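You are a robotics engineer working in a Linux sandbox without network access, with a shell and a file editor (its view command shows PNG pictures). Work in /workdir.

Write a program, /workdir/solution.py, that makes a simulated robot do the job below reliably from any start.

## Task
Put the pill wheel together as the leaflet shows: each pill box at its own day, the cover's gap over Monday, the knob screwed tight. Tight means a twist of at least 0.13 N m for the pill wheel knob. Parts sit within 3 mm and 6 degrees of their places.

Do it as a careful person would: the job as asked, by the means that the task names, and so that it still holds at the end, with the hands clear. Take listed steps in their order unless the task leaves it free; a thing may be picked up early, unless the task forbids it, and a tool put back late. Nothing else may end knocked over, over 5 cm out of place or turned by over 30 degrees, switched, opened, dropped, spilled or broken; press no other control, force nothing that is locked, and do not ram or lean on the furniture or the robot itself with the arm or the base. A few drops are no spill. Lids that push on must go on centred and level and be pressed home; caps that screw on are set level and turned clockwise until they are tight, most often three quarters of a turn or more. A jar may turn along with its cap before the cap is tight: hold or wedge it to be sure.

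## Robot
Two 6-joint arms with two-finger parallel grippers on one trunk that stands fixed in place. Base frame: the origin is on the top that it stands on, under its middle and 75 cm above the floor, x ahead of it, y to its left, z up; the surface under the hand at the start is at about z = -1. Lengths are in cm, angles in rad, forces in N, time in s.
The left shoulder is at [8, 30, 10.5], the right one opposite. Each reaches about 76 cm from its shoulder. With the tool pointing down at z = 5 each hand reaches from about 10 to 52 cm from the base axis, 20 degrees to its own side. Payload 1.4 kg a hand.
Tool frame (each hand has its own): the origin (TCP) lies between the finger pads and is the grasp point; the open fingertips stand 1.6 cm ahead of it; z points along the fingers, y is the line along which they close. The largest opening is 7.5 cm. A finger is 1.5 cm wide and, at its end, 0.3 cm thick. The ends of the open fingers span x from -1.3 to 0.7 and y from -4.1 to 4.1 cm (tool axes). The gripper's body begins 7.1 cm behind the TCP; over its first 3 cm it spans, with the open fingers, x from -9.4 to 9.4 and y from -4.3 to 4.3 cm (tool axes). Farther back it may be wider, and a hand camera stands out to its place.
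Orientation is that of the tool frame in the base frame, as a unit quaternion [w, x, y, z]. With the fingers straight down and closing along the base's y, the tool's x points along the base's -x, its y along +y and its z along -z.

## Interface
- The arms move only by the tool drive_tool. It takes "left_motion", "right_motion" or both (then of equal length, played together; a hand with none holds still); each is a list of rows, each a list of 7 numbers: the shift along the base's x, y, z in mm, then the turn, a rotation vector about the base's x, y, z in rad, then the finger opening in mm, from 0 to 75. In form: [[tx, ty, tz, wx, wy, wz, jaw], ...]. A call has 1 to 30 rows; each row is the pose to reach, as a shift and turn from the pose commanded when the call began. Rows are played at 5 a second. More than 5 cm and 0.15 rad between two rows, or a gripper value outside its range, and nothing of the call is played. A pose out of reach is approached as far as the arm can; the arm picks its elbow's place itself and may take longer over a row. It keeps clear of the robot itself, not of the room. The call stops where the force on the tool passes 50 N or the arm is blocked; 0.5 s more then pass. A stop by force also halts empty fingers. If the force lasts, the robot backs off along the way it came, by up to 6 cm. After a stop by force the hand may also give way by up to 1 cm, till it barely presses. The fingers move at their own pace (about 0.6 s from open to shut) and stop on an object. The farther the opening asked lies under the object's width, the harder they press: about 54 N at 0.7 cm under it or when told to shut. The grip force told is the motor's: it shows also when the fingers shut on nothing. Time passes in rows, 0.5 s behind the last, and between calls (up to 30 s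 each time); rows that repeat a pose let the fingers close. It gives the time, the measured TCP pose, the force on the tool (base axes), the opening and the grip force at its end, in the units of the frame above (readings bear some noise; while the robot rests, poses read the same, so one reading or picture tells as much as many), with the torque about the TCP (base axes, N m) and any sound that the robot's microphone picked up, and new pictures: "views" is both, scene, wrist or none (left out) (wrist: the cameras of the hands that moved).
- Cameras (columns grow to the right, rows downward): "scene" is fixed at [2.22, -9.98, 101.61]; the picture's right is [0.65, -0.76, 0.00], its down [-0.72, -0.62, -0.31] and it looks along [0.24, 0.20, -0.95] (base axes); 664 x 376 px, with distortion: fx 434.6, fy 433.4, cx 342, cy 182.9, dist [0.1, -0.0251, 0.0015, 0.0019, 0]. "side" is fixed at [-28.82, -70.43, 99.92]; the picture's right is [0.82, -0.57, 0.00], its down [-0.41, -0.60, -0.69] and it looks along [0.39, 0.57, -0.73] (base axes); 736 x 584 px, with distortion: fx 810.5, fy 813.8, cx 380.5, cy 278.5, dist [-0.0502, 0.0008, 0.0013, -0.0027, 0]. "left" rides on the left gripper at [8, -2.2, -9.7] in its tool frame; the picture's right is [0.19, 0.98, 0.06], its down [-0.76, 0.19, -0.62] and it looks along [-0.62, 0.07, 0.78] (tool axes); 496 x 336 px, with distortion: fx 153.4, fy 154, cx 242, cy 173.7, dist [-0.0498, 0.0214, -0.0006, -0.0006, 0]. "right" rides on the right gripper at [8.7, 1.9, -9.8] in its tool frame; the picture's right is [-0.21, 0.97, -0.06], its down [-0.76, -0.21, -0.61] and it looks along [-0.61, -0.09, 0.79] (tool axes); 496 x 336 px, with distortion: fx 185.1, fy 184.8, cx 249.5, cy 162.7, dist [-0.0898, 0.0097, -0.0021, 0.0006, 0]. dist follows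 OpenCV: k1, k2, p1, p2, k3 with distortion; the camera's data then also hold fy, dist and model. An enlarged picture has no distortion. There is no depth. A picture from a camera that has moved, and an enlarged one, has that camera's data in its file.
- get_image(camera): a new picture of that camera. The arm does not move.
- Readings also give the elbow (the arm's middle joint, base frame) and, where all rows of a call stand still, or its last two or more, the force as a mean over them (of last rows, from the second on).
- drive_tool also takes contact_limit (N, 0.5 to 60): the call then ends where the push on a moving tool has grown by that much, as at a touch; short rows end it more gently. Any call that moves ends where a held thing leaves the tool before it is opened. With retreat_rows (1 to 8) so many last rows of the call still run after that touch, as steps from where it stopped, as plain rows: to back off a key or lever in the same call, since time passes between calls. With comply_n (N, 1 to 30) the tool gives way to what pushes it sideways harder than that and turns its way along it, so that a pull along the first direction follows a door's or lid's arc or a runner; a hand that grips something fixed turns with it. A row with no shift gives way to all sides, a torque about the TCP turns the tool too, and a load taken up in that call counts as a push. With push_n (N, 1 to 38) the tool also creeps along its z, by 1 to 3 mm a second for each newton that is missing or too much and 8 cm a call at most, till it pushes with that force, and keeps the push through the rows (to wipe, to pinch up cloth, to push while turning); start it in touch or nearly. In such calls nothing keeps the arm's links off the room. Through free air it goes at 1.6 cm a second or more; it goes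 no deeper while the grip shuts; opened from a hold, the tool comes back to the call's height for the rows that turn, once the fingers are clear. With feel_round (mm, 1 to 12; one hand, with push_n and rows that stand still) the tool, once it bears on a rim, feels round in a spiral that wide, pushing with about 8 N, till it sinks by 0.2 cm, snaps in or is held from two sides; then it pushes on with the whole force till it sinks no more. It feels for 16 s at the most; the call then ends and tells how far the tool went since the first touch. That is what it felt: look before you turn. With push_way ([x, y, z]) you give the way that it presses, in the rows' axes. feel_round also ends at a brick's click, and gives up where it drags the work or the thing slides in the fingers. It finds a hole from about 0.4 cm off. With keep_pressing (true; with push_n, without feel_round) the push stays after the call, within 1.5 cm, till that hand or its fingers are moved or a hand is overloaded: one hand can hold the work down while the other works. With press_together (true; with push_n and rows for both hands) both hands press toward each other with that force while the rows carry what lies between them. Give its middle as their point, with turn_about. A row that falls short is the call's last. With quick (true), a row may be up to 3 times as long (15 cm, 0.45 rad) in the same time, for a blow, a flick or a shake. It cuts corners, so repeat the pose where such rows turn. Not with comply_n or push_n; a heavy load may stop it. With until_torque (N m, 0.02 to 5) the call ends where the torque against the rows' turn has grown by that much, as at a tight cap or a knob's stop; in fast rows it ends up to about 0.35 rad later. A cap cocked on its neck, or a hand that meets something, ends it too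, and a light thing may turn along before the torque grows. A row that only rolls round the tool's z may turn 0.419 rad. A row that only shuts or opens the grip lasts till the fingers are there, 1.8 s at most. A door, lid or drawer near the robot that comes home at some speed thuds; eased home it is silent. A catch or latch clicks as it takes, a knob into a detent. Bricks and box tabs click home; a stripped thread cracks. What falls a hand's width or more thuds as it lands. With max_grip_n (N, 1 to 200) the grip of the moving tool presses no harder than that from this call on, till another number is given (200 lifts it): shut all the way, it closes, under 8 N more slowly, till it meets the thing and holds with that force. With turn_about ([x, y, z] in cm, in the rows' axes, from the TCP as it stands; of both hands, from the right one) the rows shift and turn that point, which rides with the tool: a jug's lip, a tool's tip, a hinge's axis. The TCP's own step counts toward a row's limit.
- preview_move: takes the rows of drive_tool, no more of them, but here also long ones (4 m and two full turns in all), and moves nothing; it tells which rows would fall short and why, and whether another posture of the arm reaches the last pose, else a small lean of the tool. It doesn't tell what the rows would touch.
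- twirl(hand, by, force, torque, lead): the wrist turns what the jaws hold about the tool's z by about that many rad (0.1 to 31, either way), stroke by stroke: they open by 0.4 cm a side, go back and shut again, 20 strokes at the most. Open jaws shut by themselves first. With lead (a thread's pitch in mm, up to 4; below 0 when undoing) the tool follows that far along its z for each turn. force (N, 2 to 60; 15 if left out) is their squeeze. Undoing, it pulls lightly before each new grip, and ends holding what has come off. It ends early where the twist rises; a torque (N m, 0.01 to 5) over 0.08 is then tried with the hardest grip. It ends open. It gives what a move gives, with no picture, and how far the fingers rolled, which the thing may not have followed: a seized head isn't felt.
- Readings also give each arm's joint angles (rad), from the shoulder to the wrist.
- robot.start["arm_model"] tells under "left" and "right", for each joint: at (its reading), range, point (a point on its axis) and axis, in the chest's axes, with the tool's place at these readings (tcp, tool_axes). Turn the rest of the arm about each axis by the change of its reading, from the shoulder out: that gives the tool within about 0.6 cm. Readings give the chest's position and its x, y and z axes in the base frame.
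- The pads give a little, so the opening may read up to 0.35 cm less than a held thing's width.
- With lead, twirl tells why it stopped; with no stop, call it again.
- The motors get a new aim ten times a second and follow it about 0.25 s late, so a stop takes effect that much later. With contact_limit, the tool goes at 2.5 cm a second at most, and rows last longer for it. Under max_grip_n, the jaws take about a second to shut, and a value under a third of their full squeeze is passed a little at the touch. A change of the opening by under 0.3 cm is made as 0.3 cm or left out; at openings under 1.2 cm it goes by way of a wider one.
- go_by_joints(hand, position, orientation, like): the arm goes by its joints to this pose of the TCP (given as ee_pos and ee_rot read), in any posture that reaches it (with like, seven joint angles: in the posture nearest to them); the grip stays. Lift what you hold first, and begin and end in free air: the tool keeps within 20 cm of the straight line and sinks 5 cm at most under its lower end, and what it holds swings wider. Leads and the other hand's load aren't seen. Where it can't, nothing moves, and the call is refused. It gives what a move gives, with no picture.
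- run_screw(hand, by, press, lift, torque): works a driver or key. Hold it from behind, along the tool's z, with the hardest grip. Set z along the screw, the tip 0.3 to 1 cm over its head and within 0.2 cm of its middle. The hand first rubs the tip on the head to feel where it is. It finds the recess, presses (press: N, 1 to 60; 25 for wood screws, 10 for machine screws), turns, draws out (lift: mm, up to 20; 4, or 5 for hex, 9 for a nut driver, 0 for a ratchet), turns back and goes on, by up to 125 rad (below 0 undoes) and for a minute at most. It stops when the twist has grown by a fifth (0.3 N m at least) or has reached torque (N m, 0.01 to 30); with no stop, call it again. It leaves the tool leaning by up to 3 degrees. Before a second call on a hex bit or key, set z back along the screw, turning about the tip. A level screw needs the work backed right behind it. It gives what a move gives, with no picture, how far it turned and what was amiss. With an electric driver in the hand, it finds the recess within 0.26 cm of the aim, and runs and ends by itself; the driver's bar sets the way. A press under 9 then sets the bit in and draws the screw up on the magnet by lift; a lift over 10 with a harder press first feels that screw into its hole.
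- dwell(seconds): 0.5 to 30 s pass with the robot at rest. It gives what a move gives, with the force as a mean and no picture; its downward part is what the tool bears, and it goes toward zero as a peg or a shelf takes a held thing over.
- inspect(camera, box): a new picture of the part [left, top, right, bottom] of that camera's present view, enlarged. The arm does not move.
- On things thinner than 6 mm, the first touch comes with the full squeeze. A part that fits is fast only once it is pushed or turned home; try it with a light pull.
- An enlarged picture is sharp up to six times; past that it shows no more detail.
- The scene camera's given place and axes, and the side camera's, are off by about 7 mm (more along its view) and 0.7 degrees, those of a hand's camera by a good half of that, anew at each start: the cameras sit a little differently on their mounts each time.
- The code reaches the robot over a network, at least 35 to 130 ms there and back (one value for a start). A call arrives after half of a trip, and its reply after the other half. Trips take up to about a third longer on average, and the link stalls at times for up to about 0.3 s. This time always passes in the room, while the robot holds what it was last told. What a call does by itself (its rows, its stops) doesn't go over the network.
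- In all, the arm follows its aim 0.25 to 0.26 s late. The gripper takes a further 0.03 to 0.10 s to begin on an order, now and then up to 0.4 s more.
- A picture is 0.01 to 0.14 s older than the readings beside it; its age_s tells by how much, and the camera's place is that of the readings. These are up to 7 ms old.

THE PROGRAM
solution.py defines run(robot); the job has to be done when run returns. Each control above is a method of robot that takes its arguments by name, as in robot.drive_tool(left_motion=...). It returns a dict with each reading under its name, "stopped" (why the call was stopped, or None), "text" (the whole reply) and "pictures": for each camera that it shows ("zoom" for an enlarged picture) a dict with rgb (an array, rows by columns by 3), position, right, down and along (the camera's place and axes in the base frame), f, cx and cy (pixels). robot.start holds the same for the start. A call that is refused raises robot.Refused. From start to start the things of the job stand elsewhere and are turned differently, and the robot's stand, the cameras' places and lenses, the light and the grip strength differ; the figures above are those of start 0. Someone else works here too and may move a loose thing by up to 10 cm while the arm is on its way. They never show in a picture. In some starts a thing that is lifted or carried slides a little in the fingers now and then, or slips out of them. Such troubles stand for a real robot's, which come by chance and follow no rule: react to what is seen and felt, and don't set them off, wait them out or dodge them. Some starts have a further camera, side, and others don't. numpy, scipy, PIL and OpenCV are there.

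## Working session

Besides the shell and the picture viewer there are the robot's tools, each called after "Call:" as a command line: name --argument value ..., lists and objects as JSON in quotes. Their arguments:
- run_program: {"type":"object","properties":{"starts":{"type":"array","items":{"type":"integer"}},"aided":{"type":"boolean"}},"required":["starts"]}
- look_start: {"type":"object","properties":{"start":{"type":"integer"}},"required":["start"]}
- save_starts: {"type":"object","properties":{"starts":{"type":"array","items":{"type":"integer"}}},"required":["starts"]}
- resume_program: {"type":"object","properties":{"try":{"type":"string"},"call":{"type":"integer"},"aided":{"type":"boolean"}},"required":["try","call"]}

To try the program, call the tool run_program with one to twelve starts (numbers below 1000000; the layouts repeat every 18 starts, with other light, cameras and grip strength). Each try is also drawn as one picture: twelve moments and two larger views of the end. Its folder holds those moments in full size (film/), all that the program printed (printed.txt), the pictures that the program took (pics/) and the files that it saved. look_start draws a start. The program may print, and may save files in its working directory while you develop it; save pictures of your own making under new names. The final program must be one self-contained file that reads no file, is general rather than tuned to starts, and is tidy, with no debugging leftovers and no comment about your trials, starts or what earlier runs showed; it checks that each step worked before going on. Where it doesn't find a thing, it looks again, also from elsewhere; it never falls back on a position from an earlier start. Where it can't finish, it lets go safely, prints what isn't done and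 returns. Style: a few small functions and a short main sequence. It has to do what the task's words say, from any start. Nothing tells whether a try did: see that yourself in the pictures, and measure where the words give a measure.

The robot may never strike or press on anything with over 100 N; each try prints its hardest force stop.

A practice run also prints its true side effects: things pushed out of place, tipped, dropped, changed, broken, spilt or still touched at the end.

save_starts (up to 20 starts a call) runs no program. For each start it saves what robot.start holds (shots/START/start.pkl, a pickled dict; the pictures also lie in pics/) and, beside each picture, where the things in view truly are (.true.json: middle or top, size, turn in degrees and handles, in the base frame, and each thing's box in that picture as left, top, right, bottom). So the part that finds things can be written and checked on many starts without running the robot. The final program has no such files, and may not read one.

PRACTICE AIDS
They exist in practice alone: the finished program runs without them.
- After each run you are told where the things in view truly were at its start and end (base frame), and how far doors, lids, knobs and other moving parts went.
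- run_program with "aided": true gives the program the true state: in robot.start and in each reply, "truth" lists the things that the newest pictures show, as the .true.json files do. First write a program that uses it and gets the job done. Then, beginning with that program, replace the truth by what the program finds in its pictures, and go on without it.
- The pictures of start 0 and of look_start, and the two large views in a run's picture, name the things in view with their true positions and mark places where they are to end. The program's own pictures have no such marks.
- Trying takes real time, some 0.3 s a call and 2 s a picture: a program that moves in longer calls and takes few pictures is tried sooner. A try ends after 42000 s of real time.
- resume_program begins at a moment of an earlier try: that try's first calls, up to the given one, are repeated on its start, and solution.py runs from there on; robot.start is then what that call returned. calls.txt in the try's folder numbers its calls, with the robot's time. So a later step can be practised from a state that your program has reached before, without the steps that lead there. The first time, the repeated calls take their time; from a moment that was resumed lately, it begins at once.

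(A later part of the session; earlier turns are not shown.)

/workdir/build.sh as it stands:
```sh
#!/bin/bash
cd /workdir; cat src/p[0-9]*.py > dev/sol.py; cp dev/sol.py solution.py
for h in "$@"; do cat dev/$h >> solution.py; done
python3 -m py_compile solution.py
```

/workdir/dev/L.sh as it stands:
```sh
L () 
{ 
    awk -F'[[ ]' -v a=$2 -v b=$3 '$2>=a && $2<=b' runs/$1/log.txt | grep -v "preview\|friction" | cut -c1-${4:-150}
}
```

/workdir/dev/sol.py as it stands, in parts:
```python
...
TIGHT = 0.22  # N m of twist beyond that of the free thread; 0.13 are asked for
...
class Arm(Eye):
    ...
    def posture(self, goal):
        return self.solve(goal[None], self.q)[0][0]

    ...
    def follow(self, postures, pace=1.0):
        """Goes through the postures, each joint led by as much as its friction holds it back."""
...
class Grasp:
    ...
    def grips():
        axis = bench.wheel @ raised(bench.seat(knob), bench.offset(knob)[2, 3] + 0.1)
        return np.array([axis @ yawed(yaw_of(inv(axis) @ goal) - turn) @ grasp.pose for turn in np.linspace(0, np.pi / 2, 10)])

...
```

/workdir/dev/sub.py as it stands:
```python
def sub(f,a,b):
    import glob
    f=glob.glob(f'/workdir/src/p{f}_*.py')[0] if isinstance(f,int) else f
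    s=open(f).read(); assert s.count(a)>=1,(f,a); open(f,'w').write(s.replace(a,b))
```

```bash
cd /workdir && . dev/L.sh; L 048_start345 425 640 | grep -v "  wheel" | cut -c1-190; L 048_start342 230 420 | grep -v "  wheel" | cut -c1-190
```

```text
[426 738s]   see r Sat 0.90 d (-0.8 -0.1 0.4 -0.4 -0.5 -0.7) seat (-1.2 0.3 15.2 0.6 -0.0 -0.8)
[441 754s] LOWER Sat (6.6) (0.7 -0.0 0.2 -1.5 -1.2 -1.0) aim (0.0 0.2) cam (-2 -12 9) L (28)
[441 754s] INSERTED Saturday box 34
[445 759s]   see r Sat 0.94 d (1.0 0.8 0.5 1.3 -1.2 1.0) seat (-0.0 0.1 -0.3 -0.1 -0.1 0.1)
[445 759s] SEATED Saturday box (-0.0 0.1 -0.3 -0.1 -0.1 0.1)
[446 759s] PLAN Sunday box left from (13.5 -2.0 0.2) lean (30) w (3.9) to (27.5 -12.7 1.6) True
[451 777s]   see l Sun 0.78 d (-5.4 1.4 -2.5 -0.5 0.5 -0.3) z (-0.25)
[453 779s]   see l Sun 0.87 d (-0.8 -0.6 -0.0 -0.0 0.3 0.1) z (-0.25)
[458 787s]   see l Sun 0.83 d (-0.4 1.9 -0.1 0.5 0.3 -0.1) z (0.81)
[458 787s]   picked gap 3.86 grip 17.1 hold (0.3 -1.2 -0.5 0.4 -0.1 -0.1)
[461 794s]   see l Sun 1.00 d (-0.2 0.3 0.2 0.5 0.3 -0.1) seat (18.9 -1.4 51.0 0.0 -0.3 -0.6)
[467 801s]   see l Sun 0.97 d (-0.0 -0.0 0.1 -0.1 -0.1 -0.7) seat (2.2 -1.1 8.9 -0.2 0.1 -0.8)
[483 818s] LOWER Sun (2.7) (0.4 1.1 4.1 -0.1 0.6 -0.6) aim (0.0 0.0) cam (1 -12 7) L (28)
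[489 825s]   see l Sun 0.97 d (-0.1 0.1 -0.0 0.0 0.0 0.1) seat (0.7 1.6 10.0 -0.4 0.1 -0.1)
[499 835s] LOWER Sun (-0.5) (0.5 4.9 7.2 0.0 0.2 0.1) aim (-0.4 4.1) cam (1 -12 7) L (35)
[503 839s]   see l Sun 0.98 d (-0.1 0.1 0.2 0.4 0.6 0.6) seat (-1.5 -0.7 12.1 -1.0 -0.1 0.7)
[519 856s] LOWER Sun (2.6) (0.5 0.7 4.2 -1.3 -0.1 0.6) aim (0.0 -0.5) cam (1 -12 7) L (28)
[523 860s]   see l Sun 0.92 d (-0.1 0.2 0.1 0.3 0.2 0.3) seat (-1.6 3.5 11.6 -0.7 0.2 0.4)
[534 872s] LOWER Sun (-0.7) (-0.2 4.9 7.4 -0.6 0.4 0.3) aim (0.1 4.4) cam (1 -12 7) L (35)
[537 875s]   see l Sun 0.94 d (0.2 -0.2 -0.1 -0.2 0.2 0.2) seat (-0.0 0.7 10.2 0.0 -0.4 0.3)
[549 887s] LOWER Sun (2.0) (-0.2 0.7 4.7 -0.4 -0.2 0.4) aim (-0.9 -0.2) cam (1 -12 7) L (29)
[552 890s]   see l Sun 0.99 d (-0.1 0.2 0.0 0.2 0.0 0.1) seat (-0.4 1.3 11.8 -0.1 0.1 0.2)
[557 894s] LOWER Sun (-0.7) (2.2 5.9 7.4 0.3 -0.5 0.2) aim (0.6 2.6) cam (1 -12 7) L (35)
[560 897s]   see l Sun 0.97 d (0.1 -0.0 0.0 0.0 -0.1 -0.0) seat (0.9 2.1 12.6 0.1 0.0 -0.1)
[572 910s] LOWER Sun (2.3) (0.1 0.6 4.4 -1.0 0.2 -0.1) aim (-0.3 1.1) cam (1 -12 7) L (32)
[575 913s]   see l Sun 0.97 d (0.0 0.0 -0.0 -0.1 -0.1 -0.1) seat (-1.6 1.1 12.2 -0.1 0.2 0.1)
[592 931s] LOWER Sun (-0.4) (-0.1 5.2 7.1 0.4 0.3 0.1) aim (-0.8 2.5) cam (1 -12 7) L (35)
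[593 933s] SETBACK insert the Sunday box does not go into its seat share 0.90
[606 959s]   see s cov 0.79 d (1.0 -0.4 -4.1 -0.3 0.2 22.7) z (-0.41)
[607 959s]   see s kno 0.82 d (0.9 1.1 -8.4 0.9 -0.1 -10.1) z (-0.84)
[607 959s] SURVEY wheel (30.7 -9.2) (-93.8) dia (17.69) Su(27.7 -12.8 -132.1) co(16.0 -45.6 22.7) kn(9.2 10.3 -10.1)
[613 977s]   see l Sun 1.00 d (2.5 2.7 -2.6 -0.1 -0.0 -0.1) z (-0.26)
[614 977s] PLAN Sunday box right from (20.2 4.3 -0.0) lean (20) w (3.9) to (27.6 -12.7 1.5) True
[619 994s]   see r Sun 0.98 d (0.3 6.5 1.4 0.8 -0.0 0.3) z (-0.12)
[622 998s]   see r Sun 0.95 d (-0.3 -0.1 -0.1 0.2 -0.1 -0.5) z (-0.13)
[626 1004s]   see r Sun 0.80 d (-0.9 -0.0 -0.2 0.3 0.9 1.3) z (0.85)
[626 1004s]   picked gap 3.86 grip 17.5 hold (-0.9 1.3 0.1 -1.2 -0.6 -0.9)
[628 1008s]   see r Sun 0.84 d (0.5 -0.5 0.3 -0.9 -0.7 0.0) seat (19.3 1.7 41.6 1.4 -1.3 -0.5)
[631 1011s]   see r Sun 0.98 d (0.3 -0.3 0.4 -0.5 -0.7 -0.5) seat (0.1 0.5 11.6 0.9 -0.2 -0.5)
[638 1018s] LOWER Sun (5.9) (0.6 0.0 0.8 0.3 -2.0 -0.8) aim (0.0 0.0) cam (2 12 9) L (27)
[638 1018s] INSERTED Sunday box 12
[233 370s] LOWER Thu (7.5) (0.5 0.0 -0.1 0.1 1.2 0.5) aim (0.0 -0.0) cam (-1 8 11) L (26)
[233 370s] INSERTED Thursday box 19
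[237 374s]   see l Thu 0.92 d (0.7 0.5 0.8 0.4 -1.4 0.2) seat (0.7 0.3 -0.8 0.3 -0.1 0.8)
[237 374s] SEATED Thursday box (0.7 0.3 -0.8 0.3 -0.1 0.8)
[238 374s] PLAN Friday box left from (20.7 37.3 -0.5) lean (10) w (4.3) to (36.8 0.7 1.0) True
[240 379s]   see l Fri 0.97 d (-6.0 4.6 -4.4 0.6 0.8 0.3) z (-0.44)
[242 382s]   see l Fri 0.96 d (-0.1 0.5 0.1 0.3 0.2 -0.1) z (-0.44)
[248 390s]   see l Fri 0.99 d (0.5 -0.7 0.4 0.0 0.1 -0.0) z (1.36)
[248 390s]   picked gap 4.27 grip 16.1 hold (-1.4 -0.7 0.7 0.2 -0.1 0.1)
[251 398s]   see l Fri 0.76 d (-0.9 -0.7 -1.3 4.1 -2.8 -0.4) seat (14.0 -4.6 45.7 5.2 -0.1 -0.7)
[255 402s]   see l Fri 0.97 d (0.2 -0.8 0.4 -0.8 -0.5 -0.5) seat (2.0 -1.0 13.4 0.1 -1.1 -0.5)
[269 417s] LOWER Fri (-0.2) (3.4 -0.6 7.7 0.9 -1.0 -0.8) aim (0.0 0.0) cam (2 -8 12) L (29)
[272 420s]   see l Fri 0.97 d (0.0 -0.1 0.0 -0.2 -0.0 -0.1) seat (-2.1 -1.3 12.5 -0.2 0.2 -0.1)
[282 430s] LOWER Fri (1.3) (0.9 0.9 6.1 0.9 -0.0 -0.4) aim (0.0 -0.2) cam (2 -8 12) L (28)
[285 433s]   see l Fri 0.96 d (0.1 0.1 -0.1 0.2 -0.1 -0.1) seat (0.2 -0.4 12.4 0.1 0.2 0.2)
[301 450s] LOWER Fri (0.5) (1.2 -0.2 7.0 0.8 0.2 -0.2) aim (0.0 -0.5) cam (2 -8 12) L (29)
[305 454s]   see l Fri 0.97 d (-0.1 -0.1 0.0 -0.2 0.1 0.1) seat (-1.1 0.2 11.5 -0.1 0.3 -0.0)
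[313 462s] LOWER Fri (1.6) (1.0 1.5 5.9 1.0 0.3 -0.3) aim (0.4 0.9) cam (2 -8 12) L (25)
[316 465s]   see l Fri 0.99 d (-0.0 -0.0 0.0 -0.0 0.0 -0.0) seat (-3.2 0.2 12.1 -0.2 0.4 0.1)
[323 472s] LOWER Fri (2.2) (0.4 0.1 5.3 0.4 0.3 -0.2) aim (-0.9 -0.2) cam (2 -8 12) L (24)
[326 474s]   see l Fri 0.97 d (-0.0 -0.1 0.1 -0.0 -0.0 -0.0) seat (0.4 1.4 13.6 -0.0 0.1 0.0)
[336 485s] LOWER Fri (0.1) (2.3 2.3 7.3 0.5 0.2 -0.1) aim (0.5 0.9) cam (2 -8 12) L (29)
[339 488s]   see l Fri 0.93 d (-0.1 0.0 -0.0 0.2 0.1 0.1) seat (-1.0 0.8 12.6 0.1 0.2 0.0)
[353 502s] LOWER Fri (0.5) (2.0 1.1 6.9 0.3 0.0 0.0) aim (-0.3 1.1) cam (2 -8 12) L (27)
[356 505s]   see l Fri 0.98 d (0.1 0.1 -0.1 -0.1 -0.1 -0.0) seat (-1.6 -2.4 13.7 -0.2 -0.1 -0.1)
[363 512s] LOWER Fri (-0.1) (-0.7 -1.3 7.5 0.1 0.3 -0.1) aim (-0.6 -0.8) cam (2 -8 12) L (28)
[364 513s] SETBACK insert the Friday box does not go into its seat share 0.83
[377 538s]   see s Sat 1.00 d (0.9 -2.0 -12.2 -1.9 -2.1 -0.2) z (-1.22)
[378 538s]   see s Sun 0.88 d (2.3 0.2 -8.9 0.3 -0.1 -42.5) z (-0.89)
[379 538s]   see s cov 0.96 d (1.5 -2.4 -5.5 0.3 -0.7 -92.5) z (-0.55)
[380 538s]   see s kno 0.80 d (2.0 4.3 -10.3 0.3 -0.5 17.5) z (-1.03)
[380 538s] SURVEY wheel (32.8 3.7) (-101.1) dia (19.56) Fr(36.6 0.6 -36.9) Sa(29.2 -11.7 -0.2) Su(38.5 -12.7 -42.5) co(24.1 -27.3 -92.5) kn(39.2 30.1 
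[385 558s]   see l Fri 0.96 d (3.4 0.9 -5.3 0.1 0.8 1.4) z (-0.53)
[386 558s] PLAN Friday box left from (28.3 30.1 -1.1) lean (0) w (4.3) to (36.9 0.6 0.9) True
[388 561s]   see l Fri 0.96 d (-1.4 0.3 -0.1 -0.2 0.5 0.2) z (-0.54)
[391 564s]   see l Fri 0.96 d (0.2 -1.5 -0.3 -0.1 0.0 -0.3) z (-0.57)
[395 570s]   see l Fri 0.98 d (0.1 -0.7 0.3 -0.7 0.3 -0.3) z (0.99)
[395 570s]   picked gap 4.28 grip 16.2 hold (-0.1 -0.7 -0.7 0.5 0.4 0.4)
[397 574s]   see l Fri 0.85 d (-0.1 0.0 0.1 0.7 -0.2 0.2) seat (18.8 3.9 46.6 1.4 0.4 -0.2)
[403 583s]   see l Fri 0.91 d (0.1 -0.3 0.0 -0.7 -0.8 -1.3) seat (-0.8 0.3 8.3 0.2 -0.2 -1.3)
[418 601s] LOWER Fri (7.2) (0.6 0.3 0.3 0.6 0.8 -1.4) aim (0.0 0.0) cam (2 -8 12) L (24)
[418 601s] INSERTED Friday box 23
```

```bash
cd /workdir && for s in 332 345 349 350; do echo == $s; grep -B2 -A1 -E "drive_tool.*out of reach" runs/048_start$s/log.txt | cut -c1-220; done; . dev/L.sh; L 048_start336 60 135 | grep -v "  wheel" | cut -c1-200
```

```text
== 332
[819 1357s]   see r kno 0.93 d (0.8 0.7 -1.4 -0.0 -0.0 1.0) seat (0.5 -0.9 -1.0 -0.0 0.0 31.3)
[823 1364s] STROKE gap 2.88 True (0.81) True
[824 1366s] !! drive_tool None ["right hand out of reach, approached as far as the arm can: row 1 (row 1: the arm can't take that pose from this posture; short by 0.0 cm and 0.07 rad)"]
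[828 1377s] friction left (-14 -9 -18 -12 -15 -17 14 9 18 12 15 17)
== 345
[297 506s]   see r Fri 0.90 d (-6.4 -1.5 -5.1 -0.9 -0.5 0.5) z (-0.51)
[299 508s]   see r Fri 0.82 d (0.2 0.5 0.3 -0.2 0.4 -0.1) z (-0.48)
[300 509s] !! drive_tool None ["right hand out of reach, approached as far as the arm can: row 3 (row 3: the arm would meet the robot's body; short by 0.5 cm and 0.0 rad)"]
[300 509s] SETBACK pick the right arm was stopped: right hand out of reach, approached as far as the arm can share 0.82
--
[983 1584s]   see r kno 0.73 d (0.2 0.9 -1.1 0.1 -0.1 1.7) seat (-0.2 -0.9 -0.6 -0.0 0.1 73.6)
[992 1598s] STROKE gap 2.87 True (0.08 0.10 0.09 0.13 0.17 0.58) True
[993 1600s] !! drive_tool None ["right hand out of reach, approached as far as the arm can: row 1 (row 1: the arm can't take that pose from this posture; short by 0.0 cm and 0.052 rad)"]
[997 1611s] friction left (-7 -11 -17 -11 -10 -9 7 11 17 11 10 9)
== 349
[369 564s] !! preview_move None ['left hand would fall short: row 1 (row 1: joint 4, 6 at its end (1 is at the shoulder); short by 12.7 cm and 1.571 rad; no clear posture reaches the last pose from here; it does with the
[369 564s] PLAN knob left from (16.2 34.2 -0.4) lean (20) w (3.1) to (30.2 -0.7 8.0) True
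[373 582s] !! drive_tool None ["left hand out of reach, approached as far as the arm can: row 10 (row 10: the arm would meet the robot's body; short by 1.1 cm and 0.052 rad)"]
[373 582s] SETBACK install the left arm was stopped: left hand out of reach, approached as far as the arm can share 0.92
--
[704 1144s]   see l kno 0.86 d (0.8 -0.9 -1.4 0.2 0.1 -0.1) seat (-0.7 -0.9 -0.6 0.1 -0.2 -0.3)
[713 1158s] STROKE gap 2.94 True (0.07 0.07 0.13 0.11 0.14 0.91) True
[714 1160s] !! drive_tool None ["left hand out of reach, approached as far as the arm can: row 1 (row 1: the arm can't take that pose from this posture; short by 0.0 cm and 0.052 rad)"]
[718 1173s] friction left (-7 -11 -15 -12 -16 -10 7 11 15 12 16 10)
== 350
[795 1287s]   see r kno 0.89 d (0.5 0.7 -1.0 -0.0 -0.1 1.8) seat (0.5 -0.6 -0.8 -0.1 0.0 -13.0)
[799 1294s] STROKE gap 2.9 True (0.67) True
[800 1295s] !! drive_tool None ["right hand out of reach, approached as far as the arm can: row 1 (row 1: the arm can't take that pose from this posture; short by 0.0 cm and 0.052 rad)"]
[804 1307s] friction left (-5 -9 -19 -7 -9 -8 5 9 19 7 9 8)
[62 116s]   see l Mon 0.94 d (-0.5 -1.4 -3.2 0.7 -2.0 0.2) seat (-1.3 2.1 9.5 -1.7 -0.1 0.4)
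[83 139s] LOWER Mon (8.5) (0.4 0.6 -1.7 -1.2 -1.5 0.5) aim (0.0 0.0) cam (2 -6 15) L (19)
[83 139s] INSERTED Monday box 26
[87 143s]   see l Mon 0.90 d (-0.8 -1.9 0.8 -4.6 3.3 0.2) seat (-0.9 2.5 -2.4 3.6 1.5 0.5)
[87 143s] SEATED Monday box (-0.9 2.5 -2.4 3.6 1.5 0.5)
[88 143s] PLAN Tuesday box left from (37.4 14.2 -0.5) lean (0) w (3.9) to (36.8 4.8 1.1) True
[91 150s]   NOT SEEN l Tue 0.08
[93 150s]   NOT SEEN l Tue 0.53
[94 150s]   NOT SEEN l Tue 0.46
[95 150s]   NOT SEEN l Tue 0.27
[96 150s]   NOT SEEN l Tue 0.36
[97 150s]   NOT SEEN l Tue 0.09
[98 150s]   NOT SEEN l Tue 0.32
[99 150s]   NOT SEEN l Tue 0.21
[100 150s]   NOT SEEN l Tue 0.18
[101 150s]   NOT SEEN l Tue 0.27
[102 150s]   NOT SEEN l Tue 0.08
[103 150s]   NOT SEEN l Tue 0.08
[103 150s] SURVEY wheel (34.4 0.7) (-158.9) dia (17.91) Tu? We(45.7 23.6 81.6) Th(27.8 16.8 148.4) Fr(45.3 -31.2 111.2) Sa(21.0 34.4 16.8) Su(17.7 -19
[103 150s] SETBACK plan the Tuesday box is nowhere in sight share 0.06
[116 217s]   see s Tue 0.95 d (3.4 5.0 -12.5 -0.2 -0.1 82.9) z (-1.25)
[117 217s]   see s Wed 0.97 d (4.7 2.9 -11.4 -0.5 0.2 81.6) z (-1.14)
[118 217s]   see s Thu 0.85 d (3.2 0.9 -6.3 -0.3 0.1 148.4) z (-0.63)
[119 217s]   see s Fri 0.99 d (4.7 -6.7 -9.5 0.2 0.3 111.2) z (-0.95)
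[120 217s]   see s Sat 0.92 d (-0.7 4.2 -10.3 0.2 -0.2 16.8) z (-1.03)
[121 217s]   see s Sun 0.94 d (1.4 -4.2 -2.2 -0.6 -0.4 42.6) z (-0.22)
[122 217s]   see s cov 0.91 d (0.0 -2.4 -3.0 -0.9 -0.1 61.7) z (-0.30)
[123 217s]   see s kno 0.84 d (2.8 -2.9 -10.9 -0.6 -0.5 16.8) z (-1.09)
[123 217s] SURVEY wheel (34.4 0.5) (-159.5) dia (17.91) Tu(36.4 22.2 82.9) We(45.7 23.6 81.6) Th(27.8 16.8 148.4) Fr(45.3 -31.2 111.2) Sa(21.0 34.4 16
[124 217s] PLAN Tuesday box left from (36.4 22.2 -0.5) lean (10) w (3.9) to (36.9 4.5 0.9) True
[127 238s]   see l Tue 0.89 d (-2.5 4.8 -6.7 -0.2 -0.2 -0.2) z (-0.67)
[129 240s]   see l Tue 0.96 d (0.3 1.3 -0.2 -0.0 -0.1 0.0) z (-0.69)
[133 247s]   see l Tue 0.80 d (-1.1 0.5 0.9 0.7 -0.1 0.0) z (0.67)
[133 247s]   picked gap 3.94 grip 16.7 hold (-0.0 -0.4 -2.3 -0.7 0.1 0.1)
[135 250s]   see l Tue 0.98 d (-1.6 0.8 -0.6 1.2 3.5 -0.4) seat (20.0 2.4 50.4 3.1 0.9 -0.1)
```

```bash
cd /workdir && grep -c "can't take that pose" runs/04[168]*/log.txt runs/039*/log.txt | grep -v ":0"; grep "drive_tool.*can't take that pose" runs/04[16]*/log.txt runs/039*/log.txt | cut -c1-220; awk '$1>=806 && $1<=826' runs/048_start332/joints.txt | cut -c1-150
```

```text
runs/046_start332/log.txt:1
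runs/048_start332/log.txt:1
runs/048_start345/log.txt:1
runs/048_start349/log.txt:1
runs/048_start350/log.txt:1
runs/039_start309/log.txt:1
runs/046_start332/log.txt:[848 1416s] !! drive_tool None ["right hand out of reach, approached as far as the arm can: row 1 (row 1: the arm can't take that pose from this posture; short by 0.0 cm and 0.07 rad)"]
runs/039_start309/log.txt:[348 561s] !! drive_tool None ["right hand out of reach, approached as far as the arm can: row 1 (row 1: the arm can't take that pose from this posture; short by 1.2 cm and 0.035 rad)"]
806 r 4 moved (-19.9 -0.6 3.6 -6.1 1.5 149.9) lead (2.0 15.7 63.1 -58.6 -17.5 25.0) F (3.6 3.1 11.9) (-0.03 0.07 0.09)
807 r 4 moved (-22.5 -21.0 24.0 -19.2 -0.2 157.2) lead (3.2 -7.0 46.2 -41.3 -17.3 21.0) F (4.6 4.3 7.9) (-0.24 0.14 0.09)
808 r 4 moved (-18.2 -3.4 7.6 2.3 0.3 150.0) lead (0.8 25.7 51.4 -46.8 -17.7 24.9) F (4.1 1.4 12.5) (0.03 -0.23 0.08)
809 r 4 moved (-19.6 -16.2 20.8 -6.8 0.6 162.4) lead (1.0 9.1 48.7 -44.5 -18.3 17.7) F (4.4 3.4 10.1) (-0.31 0.11 0.07)
810 r 4 moved (-16.9 -16.9 22.6 -5.5 -0.3 153.7) lead (0.1 8.8 48.8 -44.5 -17.9 20.7) F (4.1 2.6 10.8) (-0.23 0.03 0.09)
811 r 4 moved (-15.2 -25.7 31.4 -10.9 1.1 162.7) lead (-0.5 -5.3 44.2 -39.6 -19.0 16.8) F (5.2 2.9 7.8) (-0.36 0.13 0.06)
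812 r 4 moved (-11.0 -23.8 30.0 -7.4 0.7 155.0) lead (-2.6 -4.9 44.1 -38.6 -19.8 23.1) F (4.7 2.7 8.2) (-0.27 0.12 0.13)
813 r 4 moved (-8.8 -30.2 36.6 -12.7 1.5 162.3) lead (-4.0 -0.4 39.6 -32.2 -21.3 25.2) F (4.7 1.3 6.9) (-0.29 0.12 0.23)
814 r 4 moved (-10.8 -27.9 40.4 -15.0 -12.2 158.7) lead (0.2 47.3 63.0 -62.0 -9.1 34.4) F (2.7 -0.4 18.0) (-0.46 0.00 0.25)
815 r 3 moved (-1.1 21.2 -30.1 34.4 3.9 3.1) lead (1.3 9.4 -13.3 13.2 10.7 31.3) F (-7.0 -3.6 -4.4) (0.27 -0.42 0.17)
816 r 4 moved (1.3 -0.8 0.4 -2.0 -2.1 -1.1) lead (-0.0 10.2 -13.6 15.2 12.8 32.4) F (0.3 0.1 -0.1) (-0.05 -0.01 -0.01)
817 r 21 moved (141.8 138.3 -195.7 40.4 -2.8 -1409.3) lead (14.5 -3.2 -2.6 1.8 3.8 -4.9) F (-4.0 -3.1 -2.6) (0.04 -0.07 -0.04)
820 r 3 moved (7.9 -1.6 14.0 -2.7 7.8 11.7) lead (9.1 -5.9 27.7 -13.3 10.2 8.2) F (2.4 1.3 2.0) (-0.01 0.08 0.05)
821 r 4 moved (0.1 -0.7 1.3 -1.9 10.8 0.3) lead (9.0 -5.2 26.4 -11.4 -0.6 7.9) F (3.9 2.2 2.9) (-0.01 0.05 0.10)
822 r 4 moved (-13.5 -6.6 12.0 -13.0 -1.9 65.2) lead (-9.1 26.6 54.9 -44.1 -22.4 92.8) F (5.1 2.8 14.0) (-0.10 0.10 0.81)
823 r 3 moved (-3.5 8.6 -13.2 15.7 -3.0 38.2) lead (-5.6 11.5 -8.5 9.6 -19.5 54.5) F (-6.5 -4.4 -3.1) (0.03 -0.20 0.45)
824 r 4 moved (2.3 -1.3 0.2 -2.3 2.8 -4.7) lead (0.0 0.0 0.0 0.0 0.0 0.0) F (0.1 -0.1 0.3) (0.02 0.01 0.03)
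825 r 11 moved (-651.4 -634.1 301.5 195.6 -1.8 -40.3) lead (-17.3 -14.2 17.7 10.1 -12.6 -23.2) F (2.7 2.1 1.6) (-0.02 -0.02 -0.03)
826 l 17 moved (1906.0 -41.0 1.7 -0.6 15.9 2.9) lead (-0.7 14.3 -18.9 -10.9 -4.3 -19.6) F (-3.1 1.2 -3.2) (-0.06 0.04 0.05)
```

```bash
cd /workdir && PYTHONPATH=dev:$PYTHONPATH python3 - <<'EOF'
from sub import sub
sub(7,'''        if growth > TIGHT:
            break
        if down and growth > TIGHT / 2:
            press = 2.2
    arm.follow([arm.posture(grips[end])])
    return down and growth > TIGHT
''','''        if growth > TIGHT:
            arm.follow([arm.q])
            return down
        if down and growth > TIGHT / 2:
            press = 2.2
    arm.follow([arm.posture(grips[-1])])
    return False
''')
EOF
./build.sh dbg.py; cp -r src /tmp/src_049
```

```text
(no output)
```

Call:
run_program --starts '[351,352,353,354,355,356,357,358,359,360,361,362]'

```text
start 351: the program ran to its end; ended at 1535 s after 915 calls; force stops 0; side effects: none; picture: runs/049_start351/film.png
truly, at the start (base frame, cm): pill wheel base middle [37.5, -11.9, 3.3], turned -83.0 degrees; monday pill box middle [34.3, 0.1, 1.1], turned 172.0 degrees; tuesday pill box middle [33.9, 15.5, 1.1], turned -74.0 degrees; wednesday pill box middle [38.0, -27.6, 1.1], turned 142.0 degrees; thursday pill box middle [26.4, -31.3, 1.1], turned 89.0 degrees; friday pill box middle [39.9, -44.6, 1.1], turned -75.0 degrees; saturday pill box middle [41.9, 5.4, 1.1], turned -10.0 degrees; sunday pill box middle [19.9, -1.7, 1.1], turned 88.0 degrees; pill wheel cover middle [21.4, -47.3, 0.3], turned 54.0 degrees; pill wheel knob middle [27.8, 15.1, 0.5], turned 131.0 degrees; coaster middle [62.5, 27.3, -0.3], turned -71.0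 degrees; pill wheel leaflet middle [60.3, -8.6, 12.7], turned -97.0 degrees; medicine box middle [61.7, -55.9, 0.7], turned -102.0 degrees
truly, at the end (base frame, cm): pill wheel base middle [37.2, -11.8, 3.3], turned -83.0 degrees; monday pill box middle [32.5, -12.3, 2.7], turned -174.0 degrees; tuesday pill box middle [33.8, -8.5, 2.7], turned 135.0 degrees; wednesday pill box middle [37.7, -7.1, 2.7], turned 83.0 degrees; thursday pill box middle [41.2, -9.3, 2.7], turned 32.0 degrees; friday pill box middle [41.6, -13.3, 2.7], turned -18.0 degrees; saturday pill box middle [38.8, -16.3, 2.7], turned -70.0 degrees; sunday pill box middle [34.8, -15.8, 2.7], turned -122.0 degrees; pill wheel cover middle [37.5, -11.9, 5.2], turned 163.0 degrees; pill wheel knob middle [37.2, -11.8, 7.1], turned -60.0 degrees
Looking again: the cover's gap is not over Monday.
Looking again: the cover's gap is not over Monday.
Looking again: the cover's gap is not over Monday.
Looking again: the cover's gap is not over Monday.
Looking again: the cover's gap is not over Monday.
Looking again: the cover's gap is not over Monday.
Looking again: the cover's gap is not over Monday.
Looking again: the cover's gap is not over Monday.
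Looking again: the cover's gap is not over Monday.
Looking again: the cover's gap is not over Monday.
Not done: checking that the cover has stayed, clearing the hands

start 352: the program ran to its end; ended at 1419 s after 951 calls; force stops 0; side effects: none; picture: runs/049_start352/film.png
truly, at the start (base frame, cm): pill wheel base middle [30.0, -3.8, 3.2], turned -104.0 degrees; monday pill box middle [11.8, 13.9, 0.9], turned 152.0 degrees; tuesday pill box middle [40.9, -33.6, 0.9], turned 85.0 degrees; wednesday pill box middle [36.3, 33.5, 0.9], turned -38.0 degrees; thursday pill box middle [15.2, -22.3, 0.9], turned 1.0 degrees; friday pill box middle [36.2, -19.7, 0.9], turned 55.0 degrees; saturday pill box middle [37.3, 12.3, 0.9], turned 141.0 degrees; sunday pill box middle [22.1, 15.6, 0.9], turned -175.0 degrees; pill wheel cover middle [21.7, -39.0, 0.1], turned 35.0 degrees; pill wheel knob middle [37.7, 23.4, 0.4], turned 55.0 degrees; medicine box middle [58.2, -45.8, 0.5], turned -105.0 degrees; coaster middle [62.2, 42.3, -0.4], turned 54.0 degrees; pill wheel leaflet middle [59.8, -6.2, 12.7], turned -88.0 degrees; medicine box middle [63.2, -62.0, 0.6], turned -142.0 degrees
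truly, at the end (base frame, cm): pill wheel base middle [29.9, -3.7, 3.2], turned -105.0 degrees; monday pill box middle [25.3, -2.5, 2.7], turned 166.0 degrees; tuesday pill box middle [27.9, 0.7, 2.7], turned 114.0 degrees; wednesday pill box middle [32.1, 0.6, 2.7], turned 62.0 degrees; thursday pill box middle [34.6, -2.7, 2.7], turned 11.0 degrees; friday pill box middle [33.5, -6.7, 2.7], turned -40.0 degrees; saturday pill box middle [29.7, -8.4, 2.7], turned -91.0 degrees; sunday pill box middle [26.1, -6.6, 2.7], turned -143.0 degrees; pill wheel cover middle [30.3, -3.8, 5.2], turned 166.0 degrees; pill wheel knob middle [29.9, -3.7, 7.1], turned 149.0 degrees
Looking again: the Wednesday box has slid in the fingers.
The pill wheel is put together.

start 353: the program ran to its end; ended at 1146 s after 736 calls; force stops 0; side effects: none; picture: runs/049_start353/film.png
truly, at the start (base frame, cm): pill wheel base middle [39.5, -14.0, 3.8], turned -21.0 degrees; monday pill box middle [31.6, 7.3, 1.6], turned -7.0 degrees; tuesday pill box middle [19.4, -15.5, 1.6], turned 13.0 degrees; wednesday pill box middle [63.5, -31.3, 1.6], turned -178.0 degrees; thursday pill box middle [13.6, 0.1, 1.6], turned 94.0 degrees; friday pill box middle [5.7, 12.6, 1.6], turned -56.0 degrees; saturday pill box middle [30.4, -2.6, 1.6], turned -146.0 degrees; sunday pill box middle [27.6, -36.2, 1.6], turned 92.0 degrees; pill wheel cover middle [41.0, -55.7, 0.8], turned 88.0 degrees; pill wheel knob middle [47.9, -37.6, 1.0], turned 153.0 degrees; coaster middle [34.7, 31.0, 0.2], turned -64.0 degrees; pill wheel leaflet middle [62.5, -1.8, 14.0], turned -50.0 degrees
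truly, at the end (base frame, cm): pill wheel base middle [39.5, -13.9, 3.8], turned -21.0 degrees; monday pill box middle [37.7, -18.3, 3.3], turned -111.0 degrees; tuesday pill box middle [35.0, -15.3, 3.3], turned -162.0 degrees; wednesday pill box middle [35.5, -11.3, 3.3], turned 147.0 degrees; thursday pill box middle [39.0, -9.2, 3.3], turned 95.0 degrees; friday pill box middle [42.9, -10.6, 3.3], turned 44.0 degrees; saturday pill box middle [44.2, -14.5, 3.3], turned -9.0 degrees; sunday pill box middle [41.9, -17.9, 3.3], turned -59.0 degrees; pill wheel cover middle [39.6, -13.6, 5.8], turned -111.0 degrees; pill wheel knob middle [39.5, -13.9, 7.7], turned 83.0 degrees; coaster middle [34.7, 31.0, 0.2], turned -64.0 degrees
The pill wheel is put together.

start 354: the program ran to its end; ended at 1291 s after 772 calls; force stops 0; side effects: none; picture: runs/049_start354/film.png
truly, at the start (base frame, cm): pill wheel base middle [34.5, -0.1, 3.0], turned -160.0 degrees; monday pill box middle [17.9, 16.8, 0.7], turned -169.0 degrees; tuesday pill box middle [37.8, 13.7, 0.7], turned 82.0 degrees; wednesday pill box middle [46.3, 23.1, 0.7], turned 81.0 degrees; thursday pill box middle [28.1, 16.5, 0.7], turned 148.0 degrees; friday pill box middle [45.0, -32.3, 0.7], turned 110.0 degrees; saturday pill box middle [21.5, 34.5, 0.7], turned 16.0 degrees; sunday pill box middle [17.4, -19.7, 0.7], turned 42.0 degrees; pill wheel cover middle [26.5, -36.5, -0.1], turned 61.0 degrees; pill wheel knob middle [25.4, -18.4, 0.2], turned 128.0 degrees; pill wheel leaflet middle [58.3, -5.4, 13.4], turned -83.0 degrees; medicine box middle [67.4, -37.1, 0.3], turned -135.0 degrees; coaster middle [61.1, 54.1, -0.6], turned -12.0 degrees;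 medicine box middle [72.1, -52.4, 0.4], turned -145.0 degrees
truly, at the end (base frame, cm): pill wheel base middle [34.5, 0.0, 3.0], turned -161.0 degrees; monday pill box middle [32.9, 4.4, 2.4], turned 108.0 degrees; tuesday pill box middle [37.0, 4.0, 2.4], turned 57.0 degrees; wednesday pill box middle [39.2, 0.5, 2.4], turned 5.0 degrees; thursday pill box middle [37.8, -3.4, 2.4], turned -45.0 degrees; friday pill box middle [33.9, -4.8, 2.4], turned -97.0 degrees; saturday pill box middle [30.4, -2.5, 2.4], turned -149.0 degrees; sunday pill box middle [30.0, 1.6, 2.4], turned 160.0 degrees; pill wheel cover middle [34.7, -0.3, 5.0], turned 109.0 degrees; pill wheel knob middle [34.5, 0.0, 6.9], turned 52.0 degrees
The pill wheel is put together.

start 355: the program ran to its end; ended at 1473 s after 930 calls; force stops 0; side effects: none; picture: runs/049_start355/film.png
truly, at the start (base frame, cm): pill wheel base middle [31.0, -8.1, 3.3], turned -84.0 degrees; monday pill box middle [37.3, 23.6, 0.9], turned 141.0 degrees; tuesday pill box middle [46.7, -32.7, 0.9], turned -70.0 degrees; wednesday pill box middle [33.5, 13.6, 0.9], turned 144.0 degrees; thursday pill box middle [26.3, -28.4, 0.9], turned -15.0 degrees; friday pill box middle [28.9, 21.8, 0.9], turned -175.0 degrees; saturday pill box middle [31.6, 38.9, 0.9], turned 85.0 degrees; sunday pill box middle [15.5, -0.5, 0.9], turned -138.0 degrees; pill wheel cover middle [27.5, -43.3, 0.0], turned 56.0 degrees; pill wheel knob middle [35.0, -21.5, 0.3], turned 167.0 degrees; coaster middle [58.8, 36.3, -0.6], turned -119.0 degrees; medicine box middle [63.0, -45.2, 0.4], turned -100.0 degrees; pill wheel leaflet middle [55.7, 2.4, 13.2], turned -93.0 degrees; medicine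 box middle [64.3, -62.1, 0.4], turned -108.0 degrees
truly, at the end (base frame, cm): pill wheel base middle [30.9, -8.0, 3.3], turned -84.0 degrees; monday pill box middle [25.8, -8.5, 2.7], turned -175.0 degrees; tuesday pill box middle [27.4, -4.3, 2.7], turned 134.0 degrees; wednesday pill box middle [31.5, -2.9, 2.7], turned 83.0 degrees; thursday pill box middle [35.3, -5.2, 2.7], turned 31.0 degrees; friday pill box middle [35.7, -9.7, 2.7], turned -20.0 degrees; saturday pill box middle [32.5, -12.8, 2.7], turned -71.0 degrees; sunday pill box middle [28.1, -12.3, 2.7], turned -122.0 degrees; pill wheel cover middle [31.3, -7.9, 5.4], turned -175.0 degrees; pill wheel knob middle [30.9, -8.0, 7.5], turned -169.0 degrees
Looking again: the Friday box does not go into its seat.
The pill wheel is put together.

start 356: the program ran to its end; ended at 1314 s after 841 calls; force stops 0; side effects: none; picture: runs/049_start356/film.png
truly, at the start (base frame, cm): pill wheel base middle [38.3, -10.5, 3.3], turned 4.0 degrees; monday pill box middle [44.1, -39.7, 0.8], turned -77.0 degrees; tuesday pill box middle [44.5, 19.3, 0.8], turned -78.0 degrees; wednesday pill box middle [24.2, -14.6, 0.8], turned -104.0 degrees; thursday pill box middle [19.7, -4.7, 0.8], turned -179.0 degrees; friday pill box middle [43.2, -26.9, 0.8], turned 129.0 degrees; saturday pill box middle [30.8, 18.6, 0.8], turned -166.0 degrees; sunday pill box middle [42.7, 6.0, 0.8], turned -26.0 degrees; pill wheel cover middle [28.0, -43.8, -0.1], turned 41.0 degrees; pill wheel knob middle [23.2, 31.8, 0.2], turned 87.0 degrees; pill wheel leaflet middle [64.2, -8.6, 12.6], turned -93.0 degrees; coaster middle [70.0, 40.7, -0.7], turned -43.0 degrees; medicine box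 middle [62.2, -52.8, 0.2], turned -129.0 degrees
truly, at the end (base frame, cm): pill wheel base middle [38.3, -10.4, 3.3], turned 4.0 degrees; monday pill box middle [38.7, -15.5, 2.7], turned -87.0 degrees; tuesday pill box middle [34.5, -13.9, 2.7], turned -137.0 degrees; wednesday pill box middle [33.2, -9.6, 2.7], turned 171.0 degrees; thursday pill box middle [35.7, -5.9, 2.7], turned 120.0 degrees; friday pill box middle [40.2, -5.6, 2.7], turned 68.0 degrees; saturday pill box middle [43.3, -8.9, 2.7], turned 17.0 degrees; sunday pill box middle [42.5, -13.3, 2.7], turned -35.0 degrees; pill wheel cover middle [38.3, -10.0, 5.4], turned -86.0 degrees; pill wheel knob middle [38.3, -10.4, 7.4], turned -16.0 degrees
Looking again: the wheel is not where it was.
The pill wheel is put together.

start 357: the program ran to its end; ended at 1114 s after 706 calls; force stops 0; side effects: none; picture: runs/049_start357/film.png
truly, at the start (base frame, cm): pill wheel base middle [32.5, -19.7, 3.2], turned -140.0 degrees; monday pill box middle [10.0, -8.3, 0.8], turned -55.0 degrees; tuesday pill box middle [69.6, -32.0, 0.8], turned -40.0 degrees; wednesday pill box middle [16.4, 4.9, 0.8], turned -176.0 degrees; thursday pill box middle [26.3, 9.1, 0.8], turned -146.0 degrees; friday pill box middle [38.6, 3.2, 0.8], turned 5.0 degrees; saturday pill box middle [27.3, -0.8, 0.8], turned 40.0 degrees; sunday pill box middle [52.5, -18.4, 0.8], turned 66.0 degrees; pill wheel cover middle [52.7, -53.8, 0.0], turned 81.0 degrees; pill wheel knob middle [46.8, -34.0, 0.2], turned 119.0 degrees; coaster middle [25.4, 43.3, -0.6], turned 21.0 degrees; pill wheel leaflet middle [64.2, 2.5, 13.3], turned -46.0 degrees
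truly, at the end (base frame, cm): pill wheel base middle [32.5, -19.6, 3.2], turned -140.0 degrees; monday pill box middle [29.3, -15.8, 2.6], turned 130.0 degrees; tuesday pill box middle [33.4, -14.8, 2.6], turned 78.0 degrees; wednesday pill box middle [36.8, -17.4, 2.6], turned 27.0 degrees; thursday pill box middle [37.0, -21.6, 2.6], turned -23.0 degrees; friday pill box middle [33.7, -24.4, 2.6], turned -76.0 degrees; saturday pill box middle [29.5, -23.5, 2.6], turned -127.0 degrees; sunday pill box middle [27.5, -19.7, 2.6], turned -179.0 degrees; pill wheel cover middle [32.7, -19.9, 5.2], turned 130.0 degrees; pill wheel knob middle [32.5, -19.6, 7.2], turned 134.0 degrees; coaster middle [25.4, 43.3, -0.6], turned 21.0 degrees
The pill wheel is put together.

start 358: the program ran to its end; ended at 1250 s after 761 calls; force stops 0; side effects: none; picture: runs/049_start358/film.png
truly, at the start (base frame, cm): pill wheel base middle [37.9, -10.8, 3.3], turned -17.0 degrees; monday pill box middle [43.7, 10.0, 0.8], turned 175.0 degrees; tuesday pill box middle [24.1, 13.8, 0.8], turned -170.0 degrees; wednesday pill box middle [32.8, 17.2, 0.8], turned 69.0 degrees; thursday pill box middle [22.5, -18.7, 0.8], turned -148.0 degrees; friday pill box middle [22.4, 32.0, 0.8], turned 17.0 degrees; saturday pill box middle [17.8, 13.7, 0.8], turned 17.0 degrees; sunday pill box middle [42.8, -35.1, 0.8], turned -88.0 degrees; pill wheel cover middle [22.0, -42.8, -0.1], turned 14.0 degrees; pill wheel knob middle [34.4, -23.9, 0.2], turned -35.0 degrees; medicine box middle [60.9, -44.3, 0.2], turned -35.0 degrees; pill wheel leaflet middle [63.1, -9.6, 12.3], turned -92.0 degrees; coaster middle [65.0, 42.1, -0.7], turned -35.0 degrees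; medicine box middle [62.4, -62.3, 0.2], turned -110.0 degrees
truly, at the end (base frame, cm): pill wheel base middle [37.7, -10.5, 3.3], turned -18.0 degrees; monday pill box middle [36.2, -15.4, 2.7], turned -108.0 degrees; tuesday pill box middle [32.9, -12.3, 2.7], turned -159.0 degrees; wednesday pill box middle [33.3, -7.8, 2.7], turned 149.0 degrees; thursday pill box middle [37.1, -5.3, 2.7], turned 98.0 degrees; friday pill box middle [41.3, -6.7, 2.7], turned 47.0 degrees; saturday pill box middle [42.9, -10.9, 2.7], turned -5.0 degrees; sunday pill box middle [40.7, -14.8, 2.7], turned -56.0 degrees; pill wheel cover middle [37.9, -10.1, 5.4], turned -108.0 degrees; pill wheel knob middle [37.7, -10.5, 7.5], turned 133.0 degrees
The pill wheel is put together.

start 359: the program ran to its end; ended at 1161 s after 753 calls; force stops 0; side effects: none; picture: runs/049_start359/film.png
truly, at the start (base frame, cm): pill wheel base middle [35.4, -19.0, 3.5], turned -110.0 degrees; monday pill box middle [36.6, -43.5, 1.1], turned -98.0 degrees; tuesday pill box middle [36.1, 2.8, 1.1], turned -160.0 degrees; wednesday pill box middle [39.5, 15.1, 1.1], turned 57.0 degrees; thursday pill box middle [19.3, -36.6, 1.1], turned 10.0 degrees; friday pill box middle [32.5, -33.3, 1.1], turned 119.0 degrees; saturday pill box middle [24.3, 14.9, 1.1], turned 50.0 degrees; sunday pill box middle [23.0, 25.0, 1.1], turned -55.0 degrees; pill wheel cover middle [18.4, -52.0, 0.3], turned 64.0 degrees; pill wheel knob middle [19.4, -0.7, 0.5], turned -179.0 degrees; pill wheel leaflet middle [59.4, -23.6, 13.3], turned -97.0 degrees; coaster middle [64.4, 25.0, -0.4], turned -76.0 degrees; medicine box middle [54.8, -58.0, 0.7], turned -74.0 degrees
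truly, at the end (base frame, cm): pill wheel base middle [35.3, -18.6, 3.5], turned -110.0 degrees; monday pill box middle [30.6, -16.9, 2.9], turned 159.0 degrees; tuesday pill box middle [33.8, -13.8, 2.9], turned 109.0 degrees; wednesday pill box middle [38.1, -14.3, 2.9], turned 57.0 degrees; thursday pill box middle [40.3, -18.1, 2.9], turned 6.0 degrees; friday pill box middle [38.9, -22.3, 2.9], turned -46.0 degrees; saturday pill box middle [34.8, -23.6, 2.9], turned -97.0 degrees; sunday pill box middle [31.1, -21.3, 2.9], turned -149.0 degrees; pill wheel cover middle [35.7, -18.8, 5.6], turned 160.0 degrees; pill wheel knob middle [35.3, -18.6, 7.6], turned 155.0 degrees
Looking again: the Thursday box has slid in the fingers.
The pill wheel is put together.

start 360: the program ran to its end; ended at 1197 s after 741 calls; force stops 0; side effects: none; picture: runs/049_start360/film.png
truly, at the start (base frame, cm): pill wheel base middle [32.7, 3.6, 3.3], turned -101.0 degrees; monday pill box middle [40.6, -26.4, 0.8], turned -79.0 degrees; tuesday pill box middle [27.9, 34.9, 0.8], turned 93.0 degrees; wednesday pill box middle [37.7, 24.2, 0.8], turned 167.0 degrees; thursday pill box middle [22.4, 27.0, 0.8], turned 61.0 degrees; friday pill box middle [20.3, 37.4, 0.8], turned -176.0 degrees; saturday pill box middle [29.1, -11.7, 0.8], turned 0.0 degrees; sunday pill box middle [38.6, -12.8, 0.8], turned -42.0 degrees; pill wheel cover middle [24.2, -27.3, -0.1], turned -92.0 degrees; pill wheel knob middle [39.1, 30.3, 0.2], turned -140.0 degrees; medicine box middle [66.5, -31.3, 0.3], turned -44.0 degrees; pill wheel leaflet middle [59.9, 5.7, 13.0], turned -100.0 degrees; coaster middle [66.0, 55.0, -0.7], turned -84.0 degrees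; medicine box middle [71.1, -49.6, 0.2], turned -59.0 degrees
truly, at the end (base frame, cm): pill wheel base middle [32.8, 3.7, 3.3], turned -101.0 degrees; monday pill box middle [27.7, 4.7, 2.7], turned 169.0 degrees; tuesday pill box middle [30.5, 8.3, 2.7], turned 118.0 degrees; wednesday pill box middle [34.9, 8.4, 2.7], turned 66.0 degrees; thursday pill box middle [37.9, 5.0, 2.7], turned 15.0 degrees; friday pill box middle [37.0, 0.6, 2.7], turned -36.0 degrees; saturday pill box middle [33.0, -1.4, 2.7], turned -88.0 degrees; sunday pill box middle [28.9, 0.3, 2.7], turned -140.0 degrees; pill wheel cover middle [33.1, 3.7, 5.4], turned 169.0 degrees; pill wheel knob middle [32.8, 3.7, 7.5], turned 89.0 degrees
The pill wheel is put together.

start 361: the program ran to its end; ended at 1426 s after 913 calls; force stops 0; side effects: none; picture: runs/049_start361/film.png
truly, at the start (base frame, cm): pill wheel base middle [41.2, 19.2, 2.9], turned -66.0 degrees; monday pill box middle [43.4, 38.0, 0.6], turned 2.0 degrees; tuesday pill box middle [37.7, 3.9, 0.6], turned 167.0 degrees; wednesday pill box middle [20.5, 3.1, 0.6], turned -153.0 degrees; thursday pill box middle [49.4, 34.2, 0.6], turned -98.0 degrees; friday pill box middle [20.3, 39.0, 0.6], turned -125.0 degrees; saturday pill box middle [38.7, -13.7, 0.6], turned -79.0 degrees; sunday pill box middle [35.6, 37.8, 0.6], turned 89.0 degrees; pill wheel cover middle [24.5, -18.2, -0.2], turned 42.0 degrees; pill wheel knob middle [32.1, 43.3, 0.1], turned -21.0 degrees; medicine box middle [62.5, -21.7, 0.2], turned -78.0 degrees; pill wheel leaflet middle [65.8, 15.5, 13.0], turned -94.0 degrees; medicine box middle [68.6, -44.3, 0.2], turned -140.0 degrees; coaster middle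 [62.9, 62.9, -0.7], turned -62.0 degrees
truly, at the end (base frame, cm): pill wheel base middle [43.1, 24.9, 2.9], turned -69.0 degrees; monday pill box middle [38.7, 23.3, 2.3], turned -160.0 degrees; tuesday pill box middle [39.0, 27.4, 2.3], turned 148.0 degrees; wednesday pill box middle [42.4, 29.5, 2.3], turned 98.0 degrees; thursday pill box middle [46.4, 28.3, 2.3], turned 46.0 degrees; friday pill box middle [47.8, 24.5, 2.3], turned -5.0 degrees; saturday pill box middle [45.7, 21.0, 2.3], turned -57.0 degrees; sunday pill box middle [41.6, 20.4, 2.3], turned -108.0 degrees; pill wheel cover middle [43.4, 25.0, 4.8], turned -159.0 degrees; pill wheel knob middle [43.1, 24.9, 6.7], turned -59.0 degrees
The pill wheel is put together.

start 362: the program ran to its end; ended at 1280 s after 839 calls; force stops 0; side effects: none; picture: runs/049_start362/film.png
truly, at the start (base frame, cm): pill wheel base middle [35.7, -12.1, 3.4], turned -79.0 degrees; monday pill box middle [40.1, 26.0, 1.1], turned 50.0 degrees; tuesday pill box middle [44.2, -33.5, 1.1], turned 83.0 degrees; wednesday pill box middle [37.8, 5.0, 1.1], turned -178.0 degrees; thursday pill box middle [32.8, -28.9, 1.1], turned 132.0 degrees; friday pill box middle [20.7, 14.7, 1.1], turned -138.0 degrees; saturday pill box middle [43.5, 14.3, 1.1], turned 170.0 degrees; sunday pill box middle [22.3, -30.2, 1.1], turned -161.0 degrees; pill wheel cover middle [21.7, -42.8, 0.3], turned 26.0 degrees; pill wheel knob middle [17.0, -0.7, 0.6], turned -145.0 degrees; pill wheel leaflet middle [62.0, -21.1, 13.2], turned -88.0 degrees; coaster middle [66.6, 33.9, -0.2], turned 150.0 degrees; medicine box middle [67.2, -53.7, 0.6], turned -81.0 degrees
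truly, at the end (base frame, cm): pill wheel base middle [35.7, -11.8, 3.4], turned -79.0 degrees; monday pill box middle [31.0, -12.7, 2.9], turned -169.0 degrees; tuesday pill box middle [32.1, -8.7, 2.9], turned 139.0 degrees; wednesday pill box middle [35.9, -7.1, 2.9], turned 88.0 degrees; thursday pill box middle [39.5, -9.0, 2.9], turned 36.0 degrees; friday pill box middle [40.3, -13.0, 2.9], turned -15.0 degrees; saturday pill box middle [37.6, -16.2, 2.9], turned -66.0 degrees; sunday pill box middle [33.5, -16.0, 2.9], turned -118.0 degrees; pill wheel cover middle [36.1, -11.8, 5.4], turned -170.0 degrees; pill wheel knob middle [35.7, -11.8, 7.3], turned 82.0 degrees
Looking again: the Saturday box has slid in the fingers.
The pill wheel is put together.
```

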